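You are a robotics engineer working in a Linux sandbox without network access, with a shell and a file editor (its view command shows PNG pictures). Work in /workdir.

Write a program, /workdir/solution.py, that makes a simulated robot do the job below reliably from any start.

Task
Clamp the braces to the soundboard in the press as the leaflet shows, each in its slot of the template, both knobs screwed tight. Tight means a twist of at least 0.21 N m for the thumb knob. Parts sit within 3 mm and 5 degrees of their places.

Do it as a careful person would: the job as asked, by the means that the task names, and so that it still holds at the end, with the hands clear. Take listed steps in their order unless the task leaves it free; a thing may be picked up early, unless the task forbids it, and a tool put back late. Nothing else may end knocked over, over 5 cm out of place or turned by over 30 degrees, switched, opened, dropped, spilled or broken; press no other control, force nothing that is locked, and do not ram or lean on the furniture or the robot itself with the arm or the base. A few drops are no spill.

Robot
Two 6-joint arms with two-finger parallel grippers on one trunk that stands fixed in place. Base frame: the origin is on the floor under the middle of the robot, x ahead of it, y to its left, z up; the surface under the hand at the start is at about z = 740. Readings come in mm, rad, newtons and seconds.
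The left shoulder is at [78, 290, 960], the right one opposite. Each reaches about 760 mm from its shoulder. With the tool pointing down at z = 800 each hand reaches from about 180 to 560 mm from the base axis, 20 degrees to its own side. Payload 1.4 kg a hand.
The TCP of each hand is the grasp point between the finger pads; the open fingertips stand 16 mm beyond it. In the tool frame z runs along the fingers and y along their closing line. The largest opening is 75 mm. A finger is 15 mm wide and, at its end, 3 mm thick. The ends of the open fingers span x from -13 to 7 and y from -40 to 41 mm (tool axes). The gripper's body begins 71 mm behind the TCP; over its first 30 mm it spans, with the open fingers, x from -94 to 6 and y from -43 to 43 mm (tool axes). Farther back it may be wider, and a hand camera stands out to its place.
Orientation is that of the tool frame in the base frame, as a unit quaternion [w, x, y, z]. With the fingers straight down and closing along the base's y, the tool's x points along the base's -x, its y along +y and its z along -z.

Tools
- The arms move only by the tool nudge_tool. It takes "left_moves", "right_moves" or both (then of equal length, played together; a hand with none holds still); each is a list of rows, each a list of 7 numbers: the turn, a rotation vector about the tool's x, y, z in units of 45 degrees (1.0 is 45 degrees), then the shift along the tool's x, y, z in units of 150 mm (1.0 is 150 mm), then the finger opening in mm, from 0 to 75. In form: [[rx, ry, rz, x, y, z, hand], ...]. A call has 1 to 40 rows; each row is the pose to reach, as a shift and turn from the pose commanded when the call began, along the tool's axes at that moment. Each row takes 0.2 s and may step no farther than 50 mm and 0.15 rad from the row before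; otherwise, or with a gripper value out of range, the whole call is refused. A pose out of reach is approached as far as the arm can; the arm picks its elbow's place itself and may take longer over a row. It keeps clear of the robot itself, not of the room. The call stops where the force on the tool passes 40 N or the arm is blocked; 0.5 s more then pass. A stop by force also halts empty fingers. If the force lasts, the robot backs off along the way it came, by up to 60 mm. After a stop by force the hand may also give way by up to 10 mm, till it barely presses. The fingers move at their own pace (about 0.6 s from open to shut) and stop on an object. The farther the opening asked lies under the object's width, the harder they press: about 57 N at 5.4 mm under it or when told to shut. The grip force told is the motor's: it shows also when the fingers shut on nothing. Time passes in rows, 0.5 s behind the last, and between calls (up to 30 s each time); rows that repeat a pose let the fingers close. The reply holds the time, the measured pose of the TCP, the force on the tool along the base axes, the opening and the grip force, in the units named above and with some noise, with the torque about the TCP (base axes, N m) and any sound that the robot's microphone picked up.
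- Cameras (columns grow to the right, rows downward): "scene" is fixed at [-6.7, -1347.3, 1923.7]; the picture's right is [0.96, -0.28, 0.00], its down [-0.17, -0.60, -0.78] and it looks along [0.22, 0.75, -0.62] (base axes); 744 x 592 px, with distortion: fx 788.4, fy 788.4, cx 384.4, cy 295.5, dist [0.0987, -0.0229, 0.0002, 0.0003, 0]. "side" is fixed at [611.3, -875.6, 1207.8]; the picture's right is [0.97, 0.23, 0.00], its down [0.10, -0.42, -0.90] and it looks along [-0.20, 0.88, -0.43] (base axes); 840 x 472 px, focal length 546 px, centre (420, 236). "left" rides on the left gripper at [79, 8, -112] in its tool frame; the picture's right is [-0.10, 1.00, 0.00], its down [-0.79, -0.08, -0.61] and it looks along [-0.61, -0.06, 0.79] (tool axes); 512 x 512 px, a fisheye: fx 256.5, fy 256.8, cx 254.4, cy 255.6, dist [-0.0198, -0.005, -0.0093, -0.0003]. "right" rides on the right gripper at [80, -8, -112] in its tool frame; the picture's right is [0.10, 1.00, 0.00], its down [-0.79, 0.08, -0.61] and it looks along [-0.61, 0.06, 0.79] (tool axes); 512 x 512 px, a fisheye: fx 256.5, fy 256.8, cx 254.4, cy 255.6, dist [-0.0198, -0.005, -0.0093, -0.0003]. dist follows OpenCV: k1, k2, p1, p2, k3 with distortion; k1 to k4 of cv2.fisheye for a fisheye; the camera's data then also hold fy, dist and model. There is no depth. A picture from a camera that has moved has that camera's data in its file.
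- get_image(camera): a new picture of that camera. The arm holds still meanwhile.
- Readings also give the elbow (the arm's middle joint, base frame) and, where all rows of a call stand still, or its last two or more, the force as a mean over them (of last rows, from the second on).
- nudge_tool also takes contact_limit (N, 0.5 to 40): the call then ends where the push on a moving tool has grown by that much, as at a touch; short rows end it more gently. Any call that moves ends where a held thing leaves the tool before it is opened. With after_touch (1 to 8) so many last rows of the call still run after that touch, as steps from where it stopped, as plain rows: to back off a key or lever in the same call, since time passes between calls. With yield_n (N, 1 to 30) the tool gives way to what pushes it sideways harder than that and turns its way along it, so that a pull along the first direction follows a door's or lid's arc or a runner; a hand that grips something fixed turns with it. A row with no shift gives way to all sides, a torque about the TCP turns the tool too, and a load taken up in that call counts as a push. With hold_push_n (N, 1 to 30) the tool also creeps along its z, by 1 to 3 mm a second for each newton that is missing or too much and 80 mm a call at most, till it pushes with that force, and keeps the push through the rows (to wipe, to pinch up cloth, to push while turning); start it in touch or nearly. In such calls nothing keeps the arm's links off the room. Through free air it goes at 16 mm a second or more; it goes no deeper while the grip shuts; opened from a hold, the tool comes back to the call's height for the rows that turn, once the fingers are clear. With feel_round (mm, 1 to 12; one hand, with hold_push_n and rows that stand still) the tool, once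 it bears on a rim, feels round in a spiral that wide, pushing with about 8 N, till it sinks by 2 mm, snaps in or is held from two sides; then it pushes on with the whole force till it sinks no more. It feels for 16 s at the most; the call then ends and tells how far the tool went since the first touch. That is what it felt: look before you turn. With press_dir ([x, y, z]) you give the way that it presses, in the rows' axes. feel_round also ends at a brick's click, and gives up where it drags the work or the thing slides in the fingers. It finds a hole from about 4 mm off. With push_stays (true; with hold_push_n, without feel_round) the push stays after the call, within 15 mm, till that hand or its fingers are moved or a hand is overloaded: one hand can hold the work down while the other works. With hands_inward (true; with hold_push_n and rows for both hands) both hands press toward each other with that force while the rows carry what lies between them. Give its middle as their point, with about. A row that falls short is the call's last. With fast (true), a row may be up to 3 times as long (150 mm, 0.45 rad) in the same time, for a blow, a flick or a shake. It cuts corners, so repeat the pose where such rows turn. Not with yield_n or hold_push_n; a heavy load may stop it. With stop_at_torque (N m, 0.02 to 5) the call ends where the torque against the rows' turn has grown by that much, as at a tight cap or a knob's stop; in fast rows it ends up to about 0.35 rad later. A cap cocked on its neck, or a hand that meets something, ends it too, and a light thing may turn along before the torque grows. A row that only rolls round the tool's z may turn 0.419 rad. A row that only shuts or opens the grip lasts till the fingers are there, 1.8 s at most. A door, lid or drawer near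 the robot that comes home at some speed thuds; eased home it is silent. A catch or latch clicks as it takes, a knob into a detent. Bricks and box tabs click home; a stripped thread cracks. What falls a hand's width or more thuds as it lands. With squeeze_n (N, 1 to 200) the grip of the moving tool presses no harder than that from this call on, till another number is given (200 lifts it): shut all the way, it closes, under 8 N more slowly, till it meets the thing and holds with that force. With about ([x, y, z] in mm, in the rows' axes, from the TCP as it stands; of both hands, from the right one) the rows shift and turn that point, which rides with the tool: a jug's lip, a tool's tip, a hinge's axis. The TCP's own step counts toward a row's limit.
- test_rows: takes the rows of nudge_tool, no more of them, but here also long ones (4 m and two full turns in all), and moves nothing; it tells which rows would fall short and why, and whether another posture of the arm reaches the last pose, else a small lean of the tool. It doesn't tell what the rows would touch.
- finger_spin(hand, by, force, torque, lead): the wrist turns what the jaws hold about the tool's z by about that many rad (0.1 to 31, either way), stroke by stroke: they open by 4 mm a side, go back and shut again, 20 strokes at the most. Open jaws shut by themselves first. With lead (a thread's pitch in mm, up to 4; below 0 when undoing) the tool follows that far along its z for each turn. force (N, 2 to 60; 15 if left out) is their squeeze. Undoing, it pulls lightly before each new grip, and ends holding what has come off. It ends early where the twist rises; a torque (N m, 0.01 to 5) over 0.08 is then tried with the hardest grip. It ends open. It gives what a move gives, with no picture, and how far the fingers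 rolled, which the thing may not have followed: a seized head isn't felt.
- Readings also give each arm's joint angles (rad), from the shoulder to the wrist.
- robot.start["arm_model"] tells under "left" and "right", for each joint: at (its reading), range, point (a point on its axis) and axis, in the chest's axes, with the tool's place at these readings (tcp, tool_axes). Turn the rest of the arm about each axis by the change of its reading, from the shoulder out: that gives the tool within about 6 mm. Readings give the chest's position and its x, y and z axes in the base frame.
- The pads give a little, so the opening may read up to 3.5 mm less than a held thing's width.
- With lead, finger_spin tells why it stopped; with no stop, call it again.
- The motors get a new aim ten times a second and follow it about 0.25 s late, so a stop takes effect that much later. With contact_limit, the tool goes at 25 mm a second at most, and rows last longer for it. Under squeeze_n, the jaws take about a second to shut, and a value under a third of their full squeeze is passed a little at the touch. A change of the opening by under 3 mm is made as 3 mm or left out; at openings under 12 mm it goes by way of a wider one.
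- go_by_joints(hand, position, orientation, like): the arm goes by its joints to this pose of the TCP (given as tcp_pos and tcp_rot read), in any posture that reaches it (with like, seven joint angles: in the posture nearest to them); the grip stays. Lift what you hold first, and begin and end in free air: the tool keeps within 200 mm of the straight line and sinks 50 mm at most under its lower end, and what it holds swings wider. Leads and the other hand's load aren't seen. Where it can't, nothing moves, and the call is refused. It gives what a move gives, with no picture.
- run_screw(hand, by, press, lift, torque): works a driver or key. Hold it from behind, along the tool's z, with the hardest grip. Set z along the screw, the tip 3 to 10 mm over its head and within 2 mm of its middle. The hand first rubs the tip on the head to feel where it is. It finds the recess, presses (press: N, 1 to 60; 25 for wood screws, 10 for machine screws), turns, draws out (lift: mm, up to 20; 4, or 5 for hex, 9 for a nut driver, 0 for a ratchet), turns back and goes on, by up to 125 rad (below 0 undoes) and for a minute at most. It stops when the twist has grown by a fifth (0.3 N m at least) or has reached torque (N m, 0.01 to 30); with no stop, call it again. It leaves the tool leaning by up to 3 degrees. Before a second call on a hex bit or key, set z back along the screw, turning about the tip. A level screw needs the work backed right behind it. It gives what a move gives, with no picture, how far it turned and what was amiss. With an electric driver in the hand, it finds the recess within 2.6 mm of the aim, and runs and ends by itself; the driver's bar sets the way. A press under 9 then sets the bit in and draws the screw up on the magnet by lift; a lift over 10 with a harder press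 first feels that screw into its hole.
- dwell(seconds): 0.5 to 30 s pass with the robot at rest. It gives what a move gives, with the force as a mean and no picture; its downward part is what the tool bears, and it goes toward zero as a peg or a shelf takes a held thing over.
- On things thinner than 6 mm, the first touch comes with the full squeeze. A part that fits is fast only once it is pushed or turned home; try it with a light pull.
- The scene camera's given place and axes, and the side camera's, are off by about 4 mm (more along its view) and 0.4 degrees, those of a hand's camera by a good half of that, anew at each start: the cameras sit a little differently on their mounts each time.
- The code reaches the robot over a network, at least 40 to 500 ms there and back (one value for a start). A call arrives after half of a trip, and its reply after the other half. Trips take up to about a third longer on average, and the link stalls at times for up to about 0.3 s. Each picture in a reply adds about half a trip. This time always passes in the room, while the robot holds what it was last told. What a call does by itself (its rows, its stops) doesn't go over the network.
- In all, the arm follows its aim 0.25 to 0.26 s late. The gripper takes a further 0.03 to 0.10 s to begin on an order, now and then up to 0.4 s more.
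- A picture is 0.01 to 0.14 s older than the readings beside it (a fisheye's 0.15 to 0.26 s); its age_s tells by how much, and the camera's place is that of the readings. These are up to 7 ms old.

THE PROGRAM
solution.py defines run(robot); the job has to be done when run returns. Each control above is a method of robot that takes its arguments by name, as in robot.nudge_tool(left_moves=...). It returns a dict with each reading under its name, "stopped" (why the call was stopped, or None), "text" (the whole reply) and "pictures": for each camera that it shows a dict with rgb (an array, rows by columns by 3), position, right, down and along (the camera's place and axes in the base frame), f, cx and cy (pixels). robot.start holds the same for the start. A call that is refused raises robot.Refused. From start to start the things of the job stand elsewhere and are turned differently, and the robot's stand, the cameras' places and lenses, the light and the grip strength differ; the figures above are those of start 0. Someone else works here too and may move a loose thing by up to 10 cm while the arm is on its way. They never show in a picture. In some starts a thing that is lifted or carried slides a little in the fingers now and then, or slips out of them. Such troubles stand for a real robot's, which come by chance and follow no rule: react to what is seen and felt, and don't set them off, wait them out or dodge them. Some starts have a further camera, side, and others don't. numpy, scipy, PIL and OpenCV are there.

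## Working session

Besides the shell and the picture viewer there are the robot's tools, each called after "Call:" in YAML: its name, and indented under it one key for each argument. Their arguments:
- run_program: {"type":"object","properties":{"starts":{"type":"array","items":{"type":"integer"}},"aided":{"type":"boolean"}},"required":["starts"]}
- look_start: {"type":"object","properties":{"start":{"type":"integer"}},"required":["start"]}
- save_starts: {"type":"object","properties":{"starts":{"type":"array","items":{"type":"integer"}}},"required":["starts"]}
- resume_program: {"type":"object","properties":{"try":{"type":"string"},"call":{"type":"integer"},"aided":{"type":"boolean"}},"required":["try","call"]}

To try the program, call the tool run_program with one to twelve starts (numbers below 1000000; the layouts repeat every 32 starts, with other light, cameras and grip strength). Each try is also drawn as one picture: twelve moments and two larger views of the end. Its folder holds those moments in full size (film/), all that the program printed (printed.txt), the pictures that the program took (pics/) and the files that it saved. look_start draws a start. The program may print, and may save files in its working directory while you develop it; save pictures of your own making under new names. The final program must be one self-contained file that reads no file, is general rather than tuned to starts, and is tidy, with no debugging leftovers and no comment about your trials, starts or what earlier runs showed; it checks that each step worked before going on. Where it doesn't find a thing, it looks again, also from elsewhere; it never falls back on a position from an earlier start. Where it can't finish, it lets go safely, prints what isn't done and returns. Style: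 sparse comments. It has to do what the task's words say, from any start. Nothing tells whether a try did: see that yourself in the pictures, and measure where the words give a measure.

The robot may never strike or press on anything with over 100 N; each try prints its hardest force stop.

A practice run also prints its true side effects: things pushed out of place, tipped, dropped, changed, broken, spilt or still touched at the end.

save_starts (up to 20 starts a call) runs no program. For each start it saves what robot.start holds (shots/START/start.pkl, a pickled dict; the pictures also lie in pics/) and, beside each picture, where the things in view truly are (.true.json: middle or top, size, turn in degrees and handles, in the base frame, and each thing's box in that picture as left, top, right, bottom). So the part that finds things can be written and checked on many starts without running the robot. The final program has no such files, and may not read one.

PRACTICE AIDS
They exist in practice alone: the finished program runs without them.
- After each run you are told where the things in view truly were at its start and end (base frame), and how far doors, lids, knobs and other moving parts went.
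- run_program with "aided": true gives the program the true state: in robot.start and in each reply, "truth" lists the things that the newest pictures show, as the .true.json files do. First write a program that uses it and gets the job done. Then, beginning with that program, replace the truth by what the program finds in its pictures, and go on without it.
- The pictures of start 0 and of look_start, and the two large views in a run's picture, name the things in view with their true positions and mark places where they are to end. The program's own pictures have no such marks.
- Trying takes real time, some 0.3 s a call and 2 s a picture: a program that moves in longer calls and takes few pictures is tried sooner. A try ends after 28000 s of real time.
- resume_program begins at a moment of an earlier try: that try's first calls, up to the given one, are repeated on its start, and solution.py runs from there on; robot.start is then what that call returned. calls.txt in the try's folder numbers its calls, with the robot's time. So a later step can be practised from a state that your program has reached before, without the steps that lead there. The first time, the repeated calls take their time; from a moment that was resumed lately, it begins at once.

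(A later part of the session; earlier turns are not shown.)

Call:
run_program:
  starts: [479,480,481,482,483,484,485,486,487,488,489,490]

```text
start 479: the program ran to its end; ended at 2146 s after 1080 calls; force stops 0; side effects: none; picture: runs/069_start479/film.png
truly, at the start (base frame, mm): spruce soundboard middle [432.0, 383.0, 765.0], turned 172.0 degrees; orange template middle [460.0, -169.0, 767.0], turned 180.0 degrees; cross brace middle [694.0, -206.0, 748.0], turned -40.0 degrees; cross brace middle [306.0, -228.0, 748.0], turned -14.0 degrees; tail block middle [649.0, -371.0, 748.0], turned 106.0 degrees; fan brace middle [343.0, -408.0, 748.0], turned 68.0 degrees; fan brace middle [281.0, -161.0, 748.0], turned -79.0 degrees; fan brace middle [484.0, -411.0, 748.0], turned -28.0 degrees; clear caul middle [349.0, 81.0, 757.0], turned -89.0 degrees; thumb knob middle [670.0, 312.0, 748.0], turned -128.0 degrees; thumb knob middle [438.0, 565.0, 748.0], turned 73.0 degrees; press base middle [535.0, 90.0, 774.0], turned -90.0 degrees; soundboard rest middle [418.0, 385.0, 752.0], turned -98.0 degrees; brace holder middle [454.0, -302.0, 743.0], turned -90.0 degrees; template rest middle [445.0, -168.0, 752.0], turned -90.0 degrees
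truly, at the end (base frame, mm): spruce soundboard middle [536.0, 90.0, 765.0], turned -90.0 degrees; orange template middle [536.0, 89.0, 770.0], turned -90.0 degrees; cross brace middle [535.0, 99.0, 774.0], turned 0.0 degrees; cross brace middle [535.0, 177.0, 774.0], turned 180.0 degrees; tail block middle [534.0, -10.0, 774.0], turned 179.0 degrees; fan brace middle [500.0, 45.0, 774.0], turned -97.0 degrees; fan brace middle [535.0, 45.0, 774.0], turned 90.0 degrees; fan brace middle [569.0, 45.0, 774.0], turned -83.0 degrees; clear caul middle [535.0, 89.0, 799.0], turned -90.0 degrees; thumb knob middle [535.0, -41.0, 801.0], turned -177.0 degrees; thumb knob middle [535.0, 221.0, 801.0], turned -120.0 degrees; soundboard rest middle [417.0, 385.0, 752.0], turned -98.0 degrees; brace holder middle [454.0, -302.0, 743.0], turned -90.0 degrees; template rest middle [445.0, -168.0, 752.0], turned -90.0 degrees
Trouble: the left arm was stopped: stopped in row 12 (left hand): the held thing left the tool; the commanded pose is now the measured one
Trouble: the fan brace does not go in
The braces are clamped and both knobs are tight.

start 480: the program ran to its end; ended at 1562 s after 786 calls; force stops 0; side effects: none; picture: runs/069_start480/film.png
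truly, at the start (base frame, mm): spruce soundboard middle [378.0, 399.0, 765.0], turned 180.0 degrees; orange template middle [404.0, -168.0, 767.0], turned 180.0 degrees; cross brace middle [244.0, -252.0, 748.0], turned 46.0 degrees; cross brace middle [316.0, -332.0, 752.0], turned 1.0 degrees; tail block middle [695.0, -230.0, 748.0], turned -65.0 degrees; fan brace middle [593.0, -402.0, 748.0], turned -176.0 degrees; fan brace middle [487.0, -389.0, 748.0], turned -176.0 degrees; fan brace middle [611.0, -182.0, 748.0], turned 98.0 degrees; clear caul middle [306.0, 104.0, 757.0], turned -91.0 degrees; thumb knob middle [599.0, 425.0, 748.0], turned -78.0 degrees; thumb knob middle [520.0, 572.0, 748.0], turned 87.0 degrees; press base middle [485.0, 90.0, 774.0], turned -90.0 degrees; soundboard rest middle [363.0, 399.0, 752.0], turned -90.0 degrees; brace holder middle [409.0, -309.0, 743.0], turned -89.0 degrees; template rest middle [389.0, -168.0, 752.0], turned -90.0 degrees
truly, at the end (base frame, mm): spruce soundboard middle [485.0, 89.0, 765.0], turned -90.0 degrees; orange template middle [485.0, 90.0, 770.0], turned -90.0 degrees; cross brace middle [484.0, 178.0, 774.0], turned 180.0 degrees; cross brace middle [484.0, 100.0, 774.0], turned -180.0 degrees; tail block middle [483.0, -10.0, 774.0], turned 0.0 degrees; fan brace middle [450.0, 45.0, 774.0], turned -97.0 degrees; fan brace middle [517.0, 45.0, 774.0], turned -83.0 degrees; fan brace middle [484.0, 45.0, 774.0], turned 89.0 degrees; clear caul middle [484.0, 90.0, 799.0], turned -90.0 degrees; thumb knob middle [484.0, -41.0, 801.0], turned -157.0 degrees; thumb knob middle [485.0, 221.0, 801.0], turned 23.0 degrees; soundboard rest middle [363.0, 399.0, 752.0], turned -90.0 degrees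; brace holder middle [409.0, -309.0, 743.0], turned -89.0 degrees; template rest middle [389.0, -168.0, 752.0], turned -90.0 degrees
The braces are clamped and both knobs are tight.

start 481: the program ran to its end; ended at 1891 s after 941 calls; force stops 0; side effects: none; picture: runs/069_start481/film.png
truly, at the start (base frame, mm): spruce soundboard middle [483.0, 267.0, 765.0], turned -180.0 degrees; orange template middle [511.0, -256.0, 767.0], turned 179.0 degrees; cross brace middle [693.0, -232.0, 748.0], turned 14.0 degrees; cross brace middle [666.0, -322.0, 748.0], turned 162.0 degrees; tail block middle [331.0, -348.0, 748.0], turned -105.0 degrees; fan brace middle [365.0, -494.0, 748.0], turned 140.0 degrees; fan brace middle [742.0, -472.0, 748.0], turned -179.0 degrees; fan brace middle [462.0, -472.0, 748.0], turned -175.0 degrees; clear caul middle [383.0, 2.0, 757.0], turned -92.0 degrees; thumb knob middle [559.0, 395.0, 748.0], turned -44.0 degrees; thumb knob middle [382.0, 440.0, 748.0], turned -111.0 degrees; soundboard rest middle [468.0, 267.0, 752.0], turned -90.0 degrees; brace holder middle [504.0, -402.0, 743.0], turned -90.0 degrees; template rest middle [496.0, -255.0, 752.0], turned -91.0 degrees; press base middle [585.0, -10.0, 774.0], turned -90.0 degrees
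truly, at the end (base frame, mm): spruce soundboard middle [584.0, -11.0, 765.0], turned -90.0 degrees; orange template middle [585.0, -11.0, 770.0], turned -89.0 degrees; cross brace middle [585.0, 0.0, 774.0], turned 0.0 degrees; cross brace middle [584.0, 78.0, 774.0], turned -180.0 degrees; tail block middle [586.0, -111.0, 774.0], turned -179.0 degrees; fan brace middle [585.0, -56.0, 774.0], turned 90.0 degrees; fan brace middle [551.0, -57.0, 774.0], turned 84.0 degrees; fan brace middle [619.0, -56.0, 774.0], turned -82.0 degrees; clear caul middle [584.0, -10.0, 799.0], turned -89.0 degrees; thumb knob middle [585.0, -141.0, 801.0], turned -168.0 degrees; thumb knob middle [584.0, 121.0, 801.0], turned -179.0 degrees; brace holder middle [504.0, -402.0, 743.0], turned -90.0 degrees; soundboard rest middle [468.0, 267.0, 752.0], turned -90.0 degrees; template rest middle [496.0, -255.0, 752.0], turned -91.0 degrees
The braces are clamped and both knobs are tight.

start 482: the program ran to its end; ended at 1354 s after 734 calls; force stops 0; side effects: none; picture: runs/069_start482/film.png
truly, at the start (base frame, mm): spruce soundboard middle [343.0, 318.0, 765.0], turned 178.0 degrees; orange template middle [410.0, -219.0, 767.0], turned 180.0 degrees; cross brace middle [622.0, -290.0, 748.0], turned 20.0 degrees; cross brace middle [237.0, -64.0, 748.0], turned 93.0 degrees; tail block middle [284.0, -465.0, 748.0], turned 162.0 degrees; fan brace middle [498.0, -524.0, 748.0], turned -139.0 degrees; fan brace middle [422.0, -455.0, 748.0], turned -165.0 degrees; fan brace middle [483.0, -299.0, 748.0], turned -177.0 degrees; clear caul middle [319.0, 37.0, 757.0], turned -87.0 degrees; thumb knob middle [578.0, 394.0, 748.0], turned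 -170.0 degrees; thumb knob middle [471.0, 542.0, 748.0], turned 97.0 degrees; press base middle [485.0, 40.0, 774.0], turned -90.0 degrees; soundboard rest middle [328.0, 319.0, 752.0], turned -92.0 degrees; brace holder middle [404.0, -352.0, 743.0], turned -90.0 degrees; template rest middle [395.0, -218.0, 752.0], turned -90.0 degrees
truly, at the end (base frame, mm): spruce soundboard middle [485.0, 40.0, 765.0], turned -90.0 degrees; orange template middle [485.0, 40.0, 770.0], turned -90.0 degrees; cross brace middle [484.0, 50.0, 774.0], turned 0.0 degrees; cross brace middle [484.0, 128.0, 774.0], turned 180.0 degrees; tail block middle [485.0, -61.0, 774.0], turned 0.0 degrees; fan brace middle [451.0, -6.0, 774.0], turned -97.0 degrees; fan brace middle [518.0, -5.0, 774.0], turned -83.0 degrees; fan brace middle [484.0, -5.0, 774.0], turned -90.0 degrees; clear caul middle [485.0, 40.0, 799.0], turned -90.0 degrees; thumb knob middle [485.0, -91.0, 801.0], turned 114.0 degrees; thumb knob middle [485.0, 171.0, 801.0], turned 17.0 degrees; soundboard rest middle [329.0, 319.0, 752.0], turned -92.0 degrees; brace holder middle [404.0, -352.0, 743.0], turned -90.0 degrees; template rest middle [395.0, -218.0, 752.0], turned -90.0 degrees
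The braces are clamped and both knobs are tight.

start 483: the program ran to its end; ended at 1657 s after 822 calls; force stops 0; side effects: none; picture: runs/069_start483/film.png
truly, at the start (base frame, mm): spruce soundboard middle [548.0, 189.0, 765.0], turned -176.0 degrees; orange template middle [460.0, -368.0, 767.0], turned -180.0 degrees; cross brace middle [394.0, -644.0, 748.0], turned -123.0 degrees; cross brace middle [307.0, -350.0, 748.0], turned 102.0 degrees; tail block middle [275.0, -480.0, 748.0], turned -100.0 degrees; fan brace middle [679.0, -385.0, 748.0], turned 24.0 degrees; fan brace middle [520.0, -440.0, 748.0], turned -7.0 degrees; fan brace middle [605.0, -582.0, 748.0], turned -141.0 degrees; clear caul middle [352.0, -107.0, 757.0], turned -89.0 degrees; thumb knob middle [314.0, 230.0, 748.0], turned 57.0 degrees; thumb knob middle [352.0, 366.0, 748.0], turned 32.0 degrees; press base middle [535.0, -110.0, 774.0], turned -90.0 degrees; brace holder middle [454.0, -502.0, 743.0], turned -90.0 degrees; template rest middle [445.0, -368.0, 752.0], turned -90.0 degrees; soundboard rest middle [533.0, 188.0, 752.0], turned -86.0 degrees
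truly, at the end (base frame, mm): spruce soundboard middle [535.0, -109.0, 765.0], turned -90.0 degrees; orange template middle [535.0, -109.0, 770.0], turned -90.0 degrees; cross brace middle [535.0, -99.0, 774.0], turned 0.0 degrees; cross brace middle [535.0, -21.0, 774.0], turned -180.0 degrees; tail block middle [536.0, -210.0, 774.0], turned 0.0 degrees; fan brace middle [500.0, -154.0, 774.0], turned 83.0 degrees; fan brace middle [568.0, -154.0, 774.0], turned 97.0 degrees; fan brace middle [535.0, -154.0, 774.0], turned -90.0 degrees; clear caul middle [534.0, -109.0, 799.0], turned 90.0 degrees; thumb knob middle [534.0, 21.0, 801.0], turned 49.0 degrees; thumb knob middle [535.0, -241.0, 801.0], turned -88.0 degrees; brace holder middle [454.0, -502.0, 743.0], turned -90.0 degrees; template rest middle [445.0, -368.0, 752.0], turned -90.0 degrees
Trouble: the fingers missed the cross brace
The braces are clamped and both knobs are tight.

start 484: the program ran to its end; ended at 1839 s after 921 calls; force stops 0; side effects: none; picture: runs/069_start484/film.png
truly, at the start (base frame, mm): spruce soundboard middle [567.0, 320.0, 765.0], turned -176.0 degrees; orange template middle [510.0, -219.0, 767.0], turned 180.0 degrees; cross brace middle [472.0, -457.0, 748.0], turned -96.0 degrees; cross brace middle [398.0, -472.0, 748.0], turned 100.0 degrees; tail block middle [751.0, -240.0, 748.0], turned 97.0 degrees; fan brace middle [544.0, -301.0, 748.0], turned -5.0 degrees; fan brace middle [550.0, -456.0, 748.0], turned -107.0 degrees; fan brace middle [683.0, -476.0, 748.0], turned 21.0 degrees; clear caul middle [390.0, 33.0, 757.0], turned -86.0 degrees; thumb knob middle [402.0, 511.0, 748.0], turned 130.0 degrees; thumb knob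 middle [529.0, 460.0, 748.0], turned -121.0 degrees; soundboard rest middle [552.0, 319.0, 752.0], turned -86.0 degrees; brace holder middle [504.0, -352.0, 743.0], turned -90.0 degrees; template rest middle [495.0, -218.0, 752.0], turned -90.0 degrees
truly, at the end (base frame, mm): spruce soundboard middle [568.0, 45.0, 765.0], turned -83.0 degrees; orange template middle [568.0, 45.0, 770.0], turned -84.0 degrees; cross brace middle [567.0, 54.0, 774.0], turned 6.0 degrees; cross brace middle [557.0, 132.0, 774.0], turned -173.0 degrees; tail block middle [579.0, -54.0, 774.0], turned 6.0 degrees; fan brace middle [573.0, 1.0, 774.0], turned -84.0 degrees; fan brace middle [606.0, 4.0, 774.0], turned -77.0 degrees; fan brace middle [539.0, -4.0, 774.0], turned 89.0 degrees; clear caul middle [568.0, 45.0, 799.0], turned -83.0 degrees; thumb knob middle [553.0, 175.0, 801.0], turned 70.0 degrees; thumb knob middle [583.0, -85.0, 801.0], turned 136.0 degrees; brace holder middle [504.0, -352.0, 743.0], turned -90.0 degrees; soundboard rest middle [552.0, 319.0, 752.0], turned -86.0 degrees; template rest middle [495.0, -218.0, 752.0], turned -90.0 degrees
The braces are clamped and both knobs are tight.

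start 485: the program ran to its end; ended at 2170 s after 1073 calls; force stops 0; side effects: none; picture: runs/069_start485/film.png
truly, at the start (base frame, mm): spruce soundboard middle [540.0, 373.0, 765.0], turned 179.0 degrees; orange template middle [464.0, -202.0, 767.0], turned -180.0 degrees; cross brace middle [420.0, -296.0, 748.0], turned 6.0 degrees; cross brace middle [557.0, -489.0, 748.0], turned -129.0 degrees; tail block middle [712.0, -337.0, 748.0], turned 11.0 degrees; fan brace middle [650.0, -159.0, 748.0], turned -88.0 degrees; fan brace middle [549.0, -413.0, 743.0], turned 14.0 degrees; fan brace middle [392.0, -448.0, 748.0], turned 170.0 degrees; clear caul middle [358.0, 38.0, 757.0], turned -94.0 degrees; thumb knob middle [317.0, 381.0, 748.0], turned -120.0 degrees; thumb knob middle [345.0, 264.0, 748.0], turned 141.0 degrees; brace holder middle [454.0, -352.0, 743.0], turned -90.0 degrees; press base middle [535.0, 40.0, 774.0], turned -90.0 degrees; template rest middle [449.0, -201.0, 752.0], turned -90.0 degrees; soundboard rest middle [525.0, 373.0, 752.0], turned -91.0 degrees
truly, at the end (base frame, mm): spruce soundboard middle [593.0, 69.0, 765.0], turned -58.0 degrees; orange template middle [593.0, 70.0, 770.0], turned -58.0 degrees; cross brace middle [586.0, 78.0, 774.0], turned 32.0 degrees; cross brace middle [546.0, 145.0, 774.0], turned -148.0 degrees; tail block middle [645.0, -16.0, 774.0], turned 32.0 degrees; fan brace middle [616.0, 32.0, 774.0], turned -58.0 degrees; fan brace middle [587.0, 14.0, 774.0], turned -65.0 degrees; fan brace middle [644.0, 50.0, 774.0], turned -51.0 degrees; clear caul middle [592.0, 69.0, 799.0], turned -58.0 degrees; thumb knob middle [524.0, 181.0, 801.0], turned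 166.0 degrees; thumb knob middle [662.0, -42.0, 801.0], turned 118.0 degrees; brace holder middle [454.0, -352.0, 743.0], turned -90.0 degrees; soundboard rest middle [525.0, 373.0, 752.0], turned -91.0 degrees; template rest middle [449.0, -201.0, 752.0], turned -90.0 degrees
Trouble: the left arm was stopped: stopped in row 8 (left hand): the held thing left the tool; the commanded pose is now the measured one
Trouble: the left arm was stopped: stopped in row 7 (left hand): the held thing left the tool; the commanded pose is now the measured one
Trouble: the right arm was stopped: stopped in row 7 (right hand): the held thing left the tool; the commanded pose is now the measured one
Trouble: the press is not where it was
Trouble: the press is not where it was
Trouble: the press is not where it was
Trouble: the press is not where it was
Trouble: the press is not where it was
Trouble: the press is not where it was
Trouble: the press is not where it was
Trouble: the press is not where it was
Trouble: the press is not where it was
Trouble: the press is not where it was
Not done: rechecking the left knob

start 486: the program ran to its end; ended at 1740 s after 919 calls; force stops 0; side effects: none; picture: runs/069_start486/film.png
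truly, at the start (base frame, mm): spruce soundboard middle [438.0, 359.0, 765.0], turned -176.0 degrees; orange template middle [458.0, -205.0, 767.0], turned -180.0 degrees; cross brace middle [273.0, -393.0, 748.0], turned -93.0 degrees; cross brace middle [493.0, -447.0, 748.0], turned -123.0 degrees; tail block middle [659.0, -368.0, 748.0], turned -90.0 degrees; fan brace middle [321.0, -272.0, 748.0], turned 43.0 degrees; fan brace middle [410.0, -444.0, 748.0], turned 131.0 degrees; fan brace middle [654.0, -187.0, 748.0], turned 86.0 degrees; clear caul middle [364.0, 50.0, 757.0], turned -89.0 degrees; thumb knob middle [380.0, 250.0, 748.0], turned 3.0 degrees; thumb knob middle [578.0, 403.0, 748.0], turned 66.0 degrees; template rest middle [443.0, -205.0, 752.0], turned -90.0 degrees; brace holder middle [454.0, -352.0, 743.0], turned -90.0 degrees; press base middle [535.0, 40.0, 774.0], turned -90.0 degrees; soundboard rest middle [423.0, 358.0, 752.0], turned -86.0 degrees
truly, at the end (base frame, mm): spruce soundboard middle [535.0, 39.0, 765.0], turned -90.0 degrees; orange template middle [535.0, 40.0, 770.0], turned -90.0 degrees; cross brace middle [534.0, 128.0, 774.0], turned 180.0 degrees; cross brace middle [535.0, 50.0, 774.0], turned 0.0 degrees; tail block middle [534.0, -59.0, 774.0], turned 0.0 degrees; fan brace middle [569.0, -4.0, 774.0], turned 97.0 degrees; fan brace middle [534.0, -4.0, 774.0], turned 90.0 degrees; fan brace middle [500.0, -4.0, 774.0], turned 82.0 degrees; clear caul middle [536.0, 40.0, 799.0], turned -90.0 degrees; thumb knob middle [536.0, 171.0, 801.0], turned -14.0 degrees; thumb knob middle [535.0, -91.0, 801.0], turned -13.0 degrees; soundboard rest middle [424.0, 358.0, 752.0], turned -86.0 degrees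; brace holder middle [454.0, -352.0, 743.0], turned -90.0 degrees; template rest middle [443.0, -205.0, 752.0], turned -90.0 degrees
Trouble: the right arm was stopped: stopped in row 13 (right hand): the held thing left the tool; the commanded pose is now the measured one
The braces are clamped and both knobs are tight.

start 487: the program ran to its end; ended at 1943 s after 849 calls; force stops 0; side effects: none; picture: runs/069_start487/film.png
truly, at the start (base frame, mm): spruce soundboard middle [410.0, 215.0, 765.0], turned -180.0 degrees; orange template middle [401.0, -320.0, 767.0], turned 180.0 degrees; cross brace middle [423.0, -544.0, 748.0], turned 22.0 degrees; cross brace middle [286.0, -556.0, 748.0], turned 74.0 degrees; tail block middle [611.0, -568.0, 748.0], turned 1.0 degrees; fan brace middle [362.0, -399.0, 748.0], turned 2.0 degrees; fan brace middle [221.0, -357.0, 748.0], turned -80.0 degrees; fan brace middle [661.0, -408.0, 748.0], turned 12.0 degrees; clear caul middle [311.0, -79.0, 757.0], turned -93.0 degrees; thumb knob middle [427.0, 336.0, 748.0], turned 78.0 degrees; thumb knob middle [436.0, 466.0, 748.0], turned -67.0 degrees; template rest middle [386.0, -319.0, 752.0], turned -90.0 degrees; press base middle [485.0, -60.0, 774.0], turned -90.0 degrees; brace holder middle [404.0, -452.0, 743.0], turned -90.0 degrees; soundboard rest middle [395.0, 215.0, 752.0], turned -90.0 degrees
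truly, at the end (base frame, mm): spruce soundboard middle [485.0, -60.0, 765.0], turned -90.0 degrees; orange template middle [485.0, -60.0, 770.0], turned -90.0 degrees; cross brace middle [484.0, -50.0, 774.0], turned 0.0 degrees; cross brace middle [485.0, 28.0, 774.0], turned 180.0 degrees; tail block middle [484.0, -159.0, 774.0], turned -1.0 degrees; fan brace middle [519.0, -105.0, 774.0], turned -83.0 degrees; fan brace middle [450.0, -104.0, 774.0], turned 83.0 degrees; fan brace middle [485.0, -105.0, 774.0], turned 90.0 degrees; clear caul middle [484.0, -60.0, 799.0], turned -90.0 degrees; thumb knob middle [485.0, 71.0, 801.0], turned 27.0 degrees; thumb knob middle [485.0, -191.0, 801.0], turned 14.0 degrees; brace holder middle [404.0, -452.0, 743.0], turned -90.0 degrees; template rest middle [386.0, -319.0, 752.0], turned -90.0 degrees; soundboard rest middle [395.0, 215.0, 752.0], turned -90.0 degrees
Trouble: the left arm was stopped: stopped in row 9 (left hand): the held thing left the tool; the commanded pose is now the measured one
The braces are clamped and both knobs are tight.

start 488: the program ran to its end; ended at 2215 s after 1172 calls; force stops 0; side effects: none; picture: runs/069_start488/film.png
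truly, at the start (base frame, mm): spruce soundboard middle [503.0, 285.0, 765.0], turned -179.0 degrees; orange template middle [503.0, -283.0, 767.0], turned 179.0 degrees; cross brace middle [335.0, -238.0, 748.0], turned 92.0 degrees; cross brace middle [438.0, -491.0, 748.0], turned -173.0 degrees; tail block middle [654.0, -333.0, 748.0], turned 14.0 degrees; fan brace middle [719.0, -224.0, 748.0], turned -127.0 degrees; fan brace middle [387.0, -458.0, 748.0], turned -177.0 degrees; fan brace middle [738.0, -417.0, 748.0], turned -175.0 degrees; clear caul middle [387.0, -3.0, 757.0], turned -91.0 degrees; thumb knob middle [725.0, 181.0, 748.0], turned -42.0 degrees; thumb knob middle [420.0, 440.0, 748.0], turned 54.0 degrees; soundboard rest middle [488.0, 285.0, 752.0], turned -89.0 degrees; brace holder middle [504.0, -402.0, 743.0], turned -90.0 degrees; press base middle [585.0, -10.0, 774.0], turned -90.0 degrees; template rest middle [488.0, -282.0, 752.0], turned -91.0 degrees
truly, at the end (base frame, mm): spruce soundboard middle [584.0, -10.0, 765.0], turned -90.0 degrees; orange template middle [585.0, -10.0, 770.0], turned -90.0 degrees; cross brace middle [584.0, 78.0, 774.0], turned -180.0 degrees; cross brace middle [585.0, 0.0, 774.0], turned -180.0 degrees; tail block middle [584.0, -110.0, 774.0], turned 0.0 degrees; fan brace middle [551.0, -56.0, 774.0], turned -97.0 degrees; fan brace middle [619.0, -55.0, 774.0], turned -83.0 degrees; fan brace middle [585.0, -55.0, 774.0], turned -90.0 degrees; clear caul middle [585.0, -10.0, 799.0], turned -90.0 degrees; thumb knob middle [586.0, -141.0, 801.0], turned -151.0 degrees; thumb knob middle [584.0, 121.0, 801.0], turned -11.0 degrees; brace holder middle [504.0, -402.0, 743.0], turned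 -90.0 degrees; soundboard rest middle [488.0, 285.0, 752.0], turned -88.0 degrees; template rest middle [488.0, -282.0, 752.0], turned -91.0 degrees
Trouble: the fingers missed the cross brace
Trouble: the tail block does not go in
Trouble: the knob is not where it was
The braces are clamped and both knobs are tight.

start 489: the program ran to its end; ended at 1463 s after 807 calls; force stops 0; side effects: none; picture: runs/069_start489/film.png
truly, at the start (base frame, mm): spruce soundboard middle [478.0, 330.0, 765.0], turned 176.0 degrees; orange template middle [460.0, -219.0, 767.0], turned 180.0 degrees; cross brace middle [308.0, -213.0, 748.0], turned -40.0 degrees; cross brace middle [509.0, -295.0, 748.0], turned -167.0 degrees; tail block middle [418.0, -481.0, 748.0], turned -163.0 degrees; fan brace middle [623.0, -160.0, 748.0], turned -37.0 degrees; fan brace middle [645.0, -456.0, 748.0], turned 174.0 degrees; fan brace middle [662.0, -342.0, 748.0], turned -114.0 degrees; clear caul middle [343.0, 25.0, 757.0], turned -88.0 degrees; thumb knob middle [517.0, 487.0, 748.0], turned 131.0 degrees; thumb knob middle [293.0, 242.0, 748.0], turned 99.0 degrees; template rest middle [445.0, -218.0, 752.0], turned -90.0 degrees; brace holder middle [454.0, -352.0, 743.0], turned -90.0 degrees; press base middle [535.0, 40.0, 774.0], turned -90.0 degrees; soundboard rest middle [463.0, 331.0, 752.0], turned -94.0 degrees
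truly, at the end (base frame, mm): spruce soundboard middle [535.0, 39.0, 765.0], turned -90.0 degrees; orange template middle [535.0, 40.0, 770.0], turned -90.0 degrees; cross brace middle [535.0, 128.0, 774.0], turned 0.0 degrees; cross brace middle [535.0, 50.0, 774.0], turned 180.0 degrees; tail block middle [535.0, -59.0, 774.0], turned -180.0 degrees; fan brace middle [569.0, -5.0, 774.0], turned -83.0 degrees; fan brace middle [500.0, -4.0, 774.0], turned -97.0 degrees; fan brace middle [535.0, -5.0, 774.0], turned -90.0 degrees; clear caul middle [534.0, 39.0, 799.0], turned -90.0 degrees; thumb knob middle [535.0, -91.0, 801.0], turned 35.0 degrees; thumb knob middle [535.0, 171.0, 801.0], turned 122.0 degrees; brace holder middle [454.0, -352.0, 743.0], turned -90.0 degrees; soundboard rest middle [464.0, 331.0, 752.0], turned -94.0 degrees; template rest middle [445.0, -218.0, 752.0], turned -90.0 degrees
Trouble: the right arm was stopped: stopped in row 5 (right hand): the held thing left the tool; the commanded pose is now the measured one
Trouble: the caul is not where it was
The braces are clamped and both knobs are tight.

start 490: the program ran to its end; ended at 1569 s after 837 calls; force stops 0; side effects: none; picture: runs/069_start490/film.png
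truly, at the start (base frame, mm): spruce soundboard middle [362.0, 376.0, 765.0], turned -179.0 degrees; orange template middle [444.0, -159.0, 767.0], turned -179.0 degrees; cross brace middle [309.0, -428.0, 748.0], turned -77.0 degrees; cross brace middle [272.0, -201.0, 748.0], turned -97.0 degrees; tail block middle [632.0, -276.0, 748.0], turned 113.0 degrees; fan brace middle [398.0, -400.0, 748.0], turned -17.0 degrees; fan brace middle [534.0, -443.0, 748.0], turned -98.0 degrees; fan brace middle [591.0, -396.0, 748.0], turned 113.0 degrees; clear caul middle [311.0, 97.0, 757.0], turned -89.0 degrees; thumb knob middle [541.0, 569.0, 748.0], turned -124.0 degrees; thumb knob middle [442.0, 620.0, 748.0], turned -137.0 degrees; press base middle [485.0, 90.0, 774.0], turned -90.0 degrees; brace holder middle [404.0, -302.0, 743.0], turned -90.0 degrees; soundboard rest middle [347.0, 375.0, 752.0], turned -89.0 degrees; template rest middle [429.0, -159.0, 752.0], turned -89.0 degrees
truly, at the end (base frame, mm): spruce soundboard middle [485.0, 90.0, 765.0], turned -90.0 degrees; orange template middle [485.0, 90.0, 770.0], turned -90.0 degrees; cross brace middle [485.0, 100.0, 774.0], turned 0.0 degrees; cross brace middle [485.0, 178.0, 774.0], turned 0.0 degrees; tail block middle [486.0, -10.0, 774.0], turned -180.0 degrees; fan brace middle [485.0, 45.0, 774.0], turned 90.0 degrees; fan brace middle [518.0, 45.0, 774.0], turned -83.0 degrees; fan brace middle [451.0, 45.0, 774.0], turned -97.0 degrees; clear caul middle [485.0, 90.0, 799.0], turned -90.0 degrees; thumb knob middle [485.0, -41.0, 801.0], turned 136.0 degrees; thumb knob middle [485.0, 221.0, 801.0], turned 143.0 degrees; soundboard rest middle [347.0, 375.0, 752.0], turned -90.0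 degrees; brace holder middle [404.0, -302.0, 743.0], turned -90.0 degrees; template rest middle [429.0, -159.0, 752.0], turned -89.0 degrees
Trouble: the right arm was stopped: stopped in row 6 (right hand): the held thing left the tool; the commanded pose is now the measured one
Trouble: the left arm was stopped: stopped in row 10 (left hand): the held thing left the tool; the commanded pose is now the measured one
Trouble: the fingers missed the knob
The braces are clamped and both knobs are tight.
```

View /workdir/runs/069_start485/film.png

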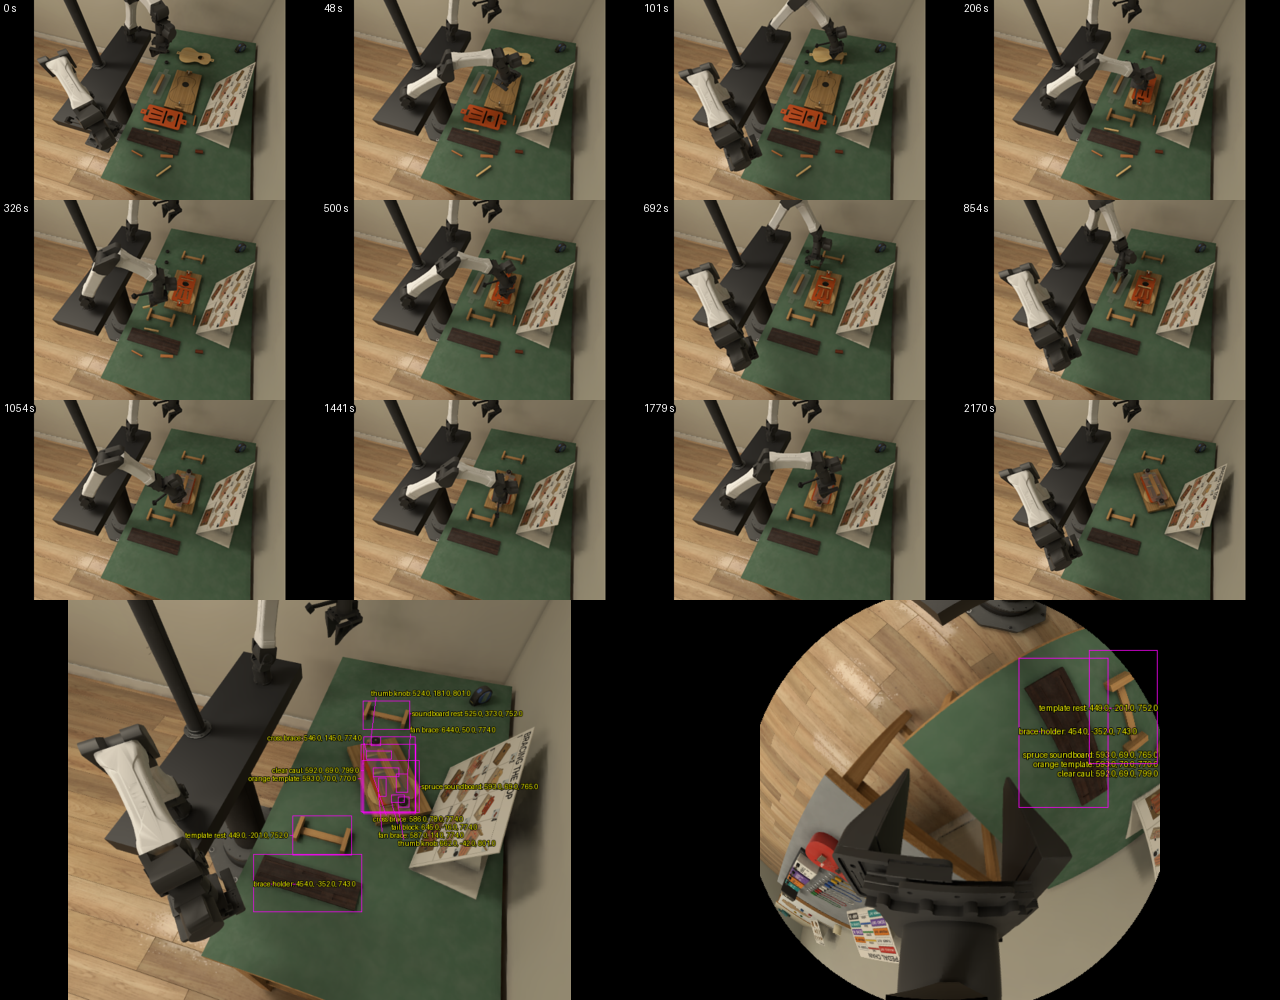

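```bash
cd /workdir && cmp solution.py runs/069_start485/solution.py && echo same as tested; grep -c "open(\|pickle\|imwrite\|SPOIL" solution.py; grep -n "go_by_joints" runs/069_start485/calls.txt | cut -d: -f2 | tr '\n' ';'
```

```text
same as tested
0
1 0.9 s go_by_joints;3 5.4 s go_by_joints;446 839.2 s go_by_joints;463 869.6 s go_by_joints;743 1449.7 s go_by_joints;991 1999.7 s go_by_joints;1000 2016.5 s go_by_joints;1009 2035.6 s go_by_joints;1018 2054.4 s go_by_joints;1027 2073.0 s go_by_joints;1036 2091.7 s go_by_joints;1045 2110.3 s go_by_joints;1054 2129.0 s go_by_joints;1063 2147.7 s go_by_joints;1072 2166.4 s go_by_joints;
```

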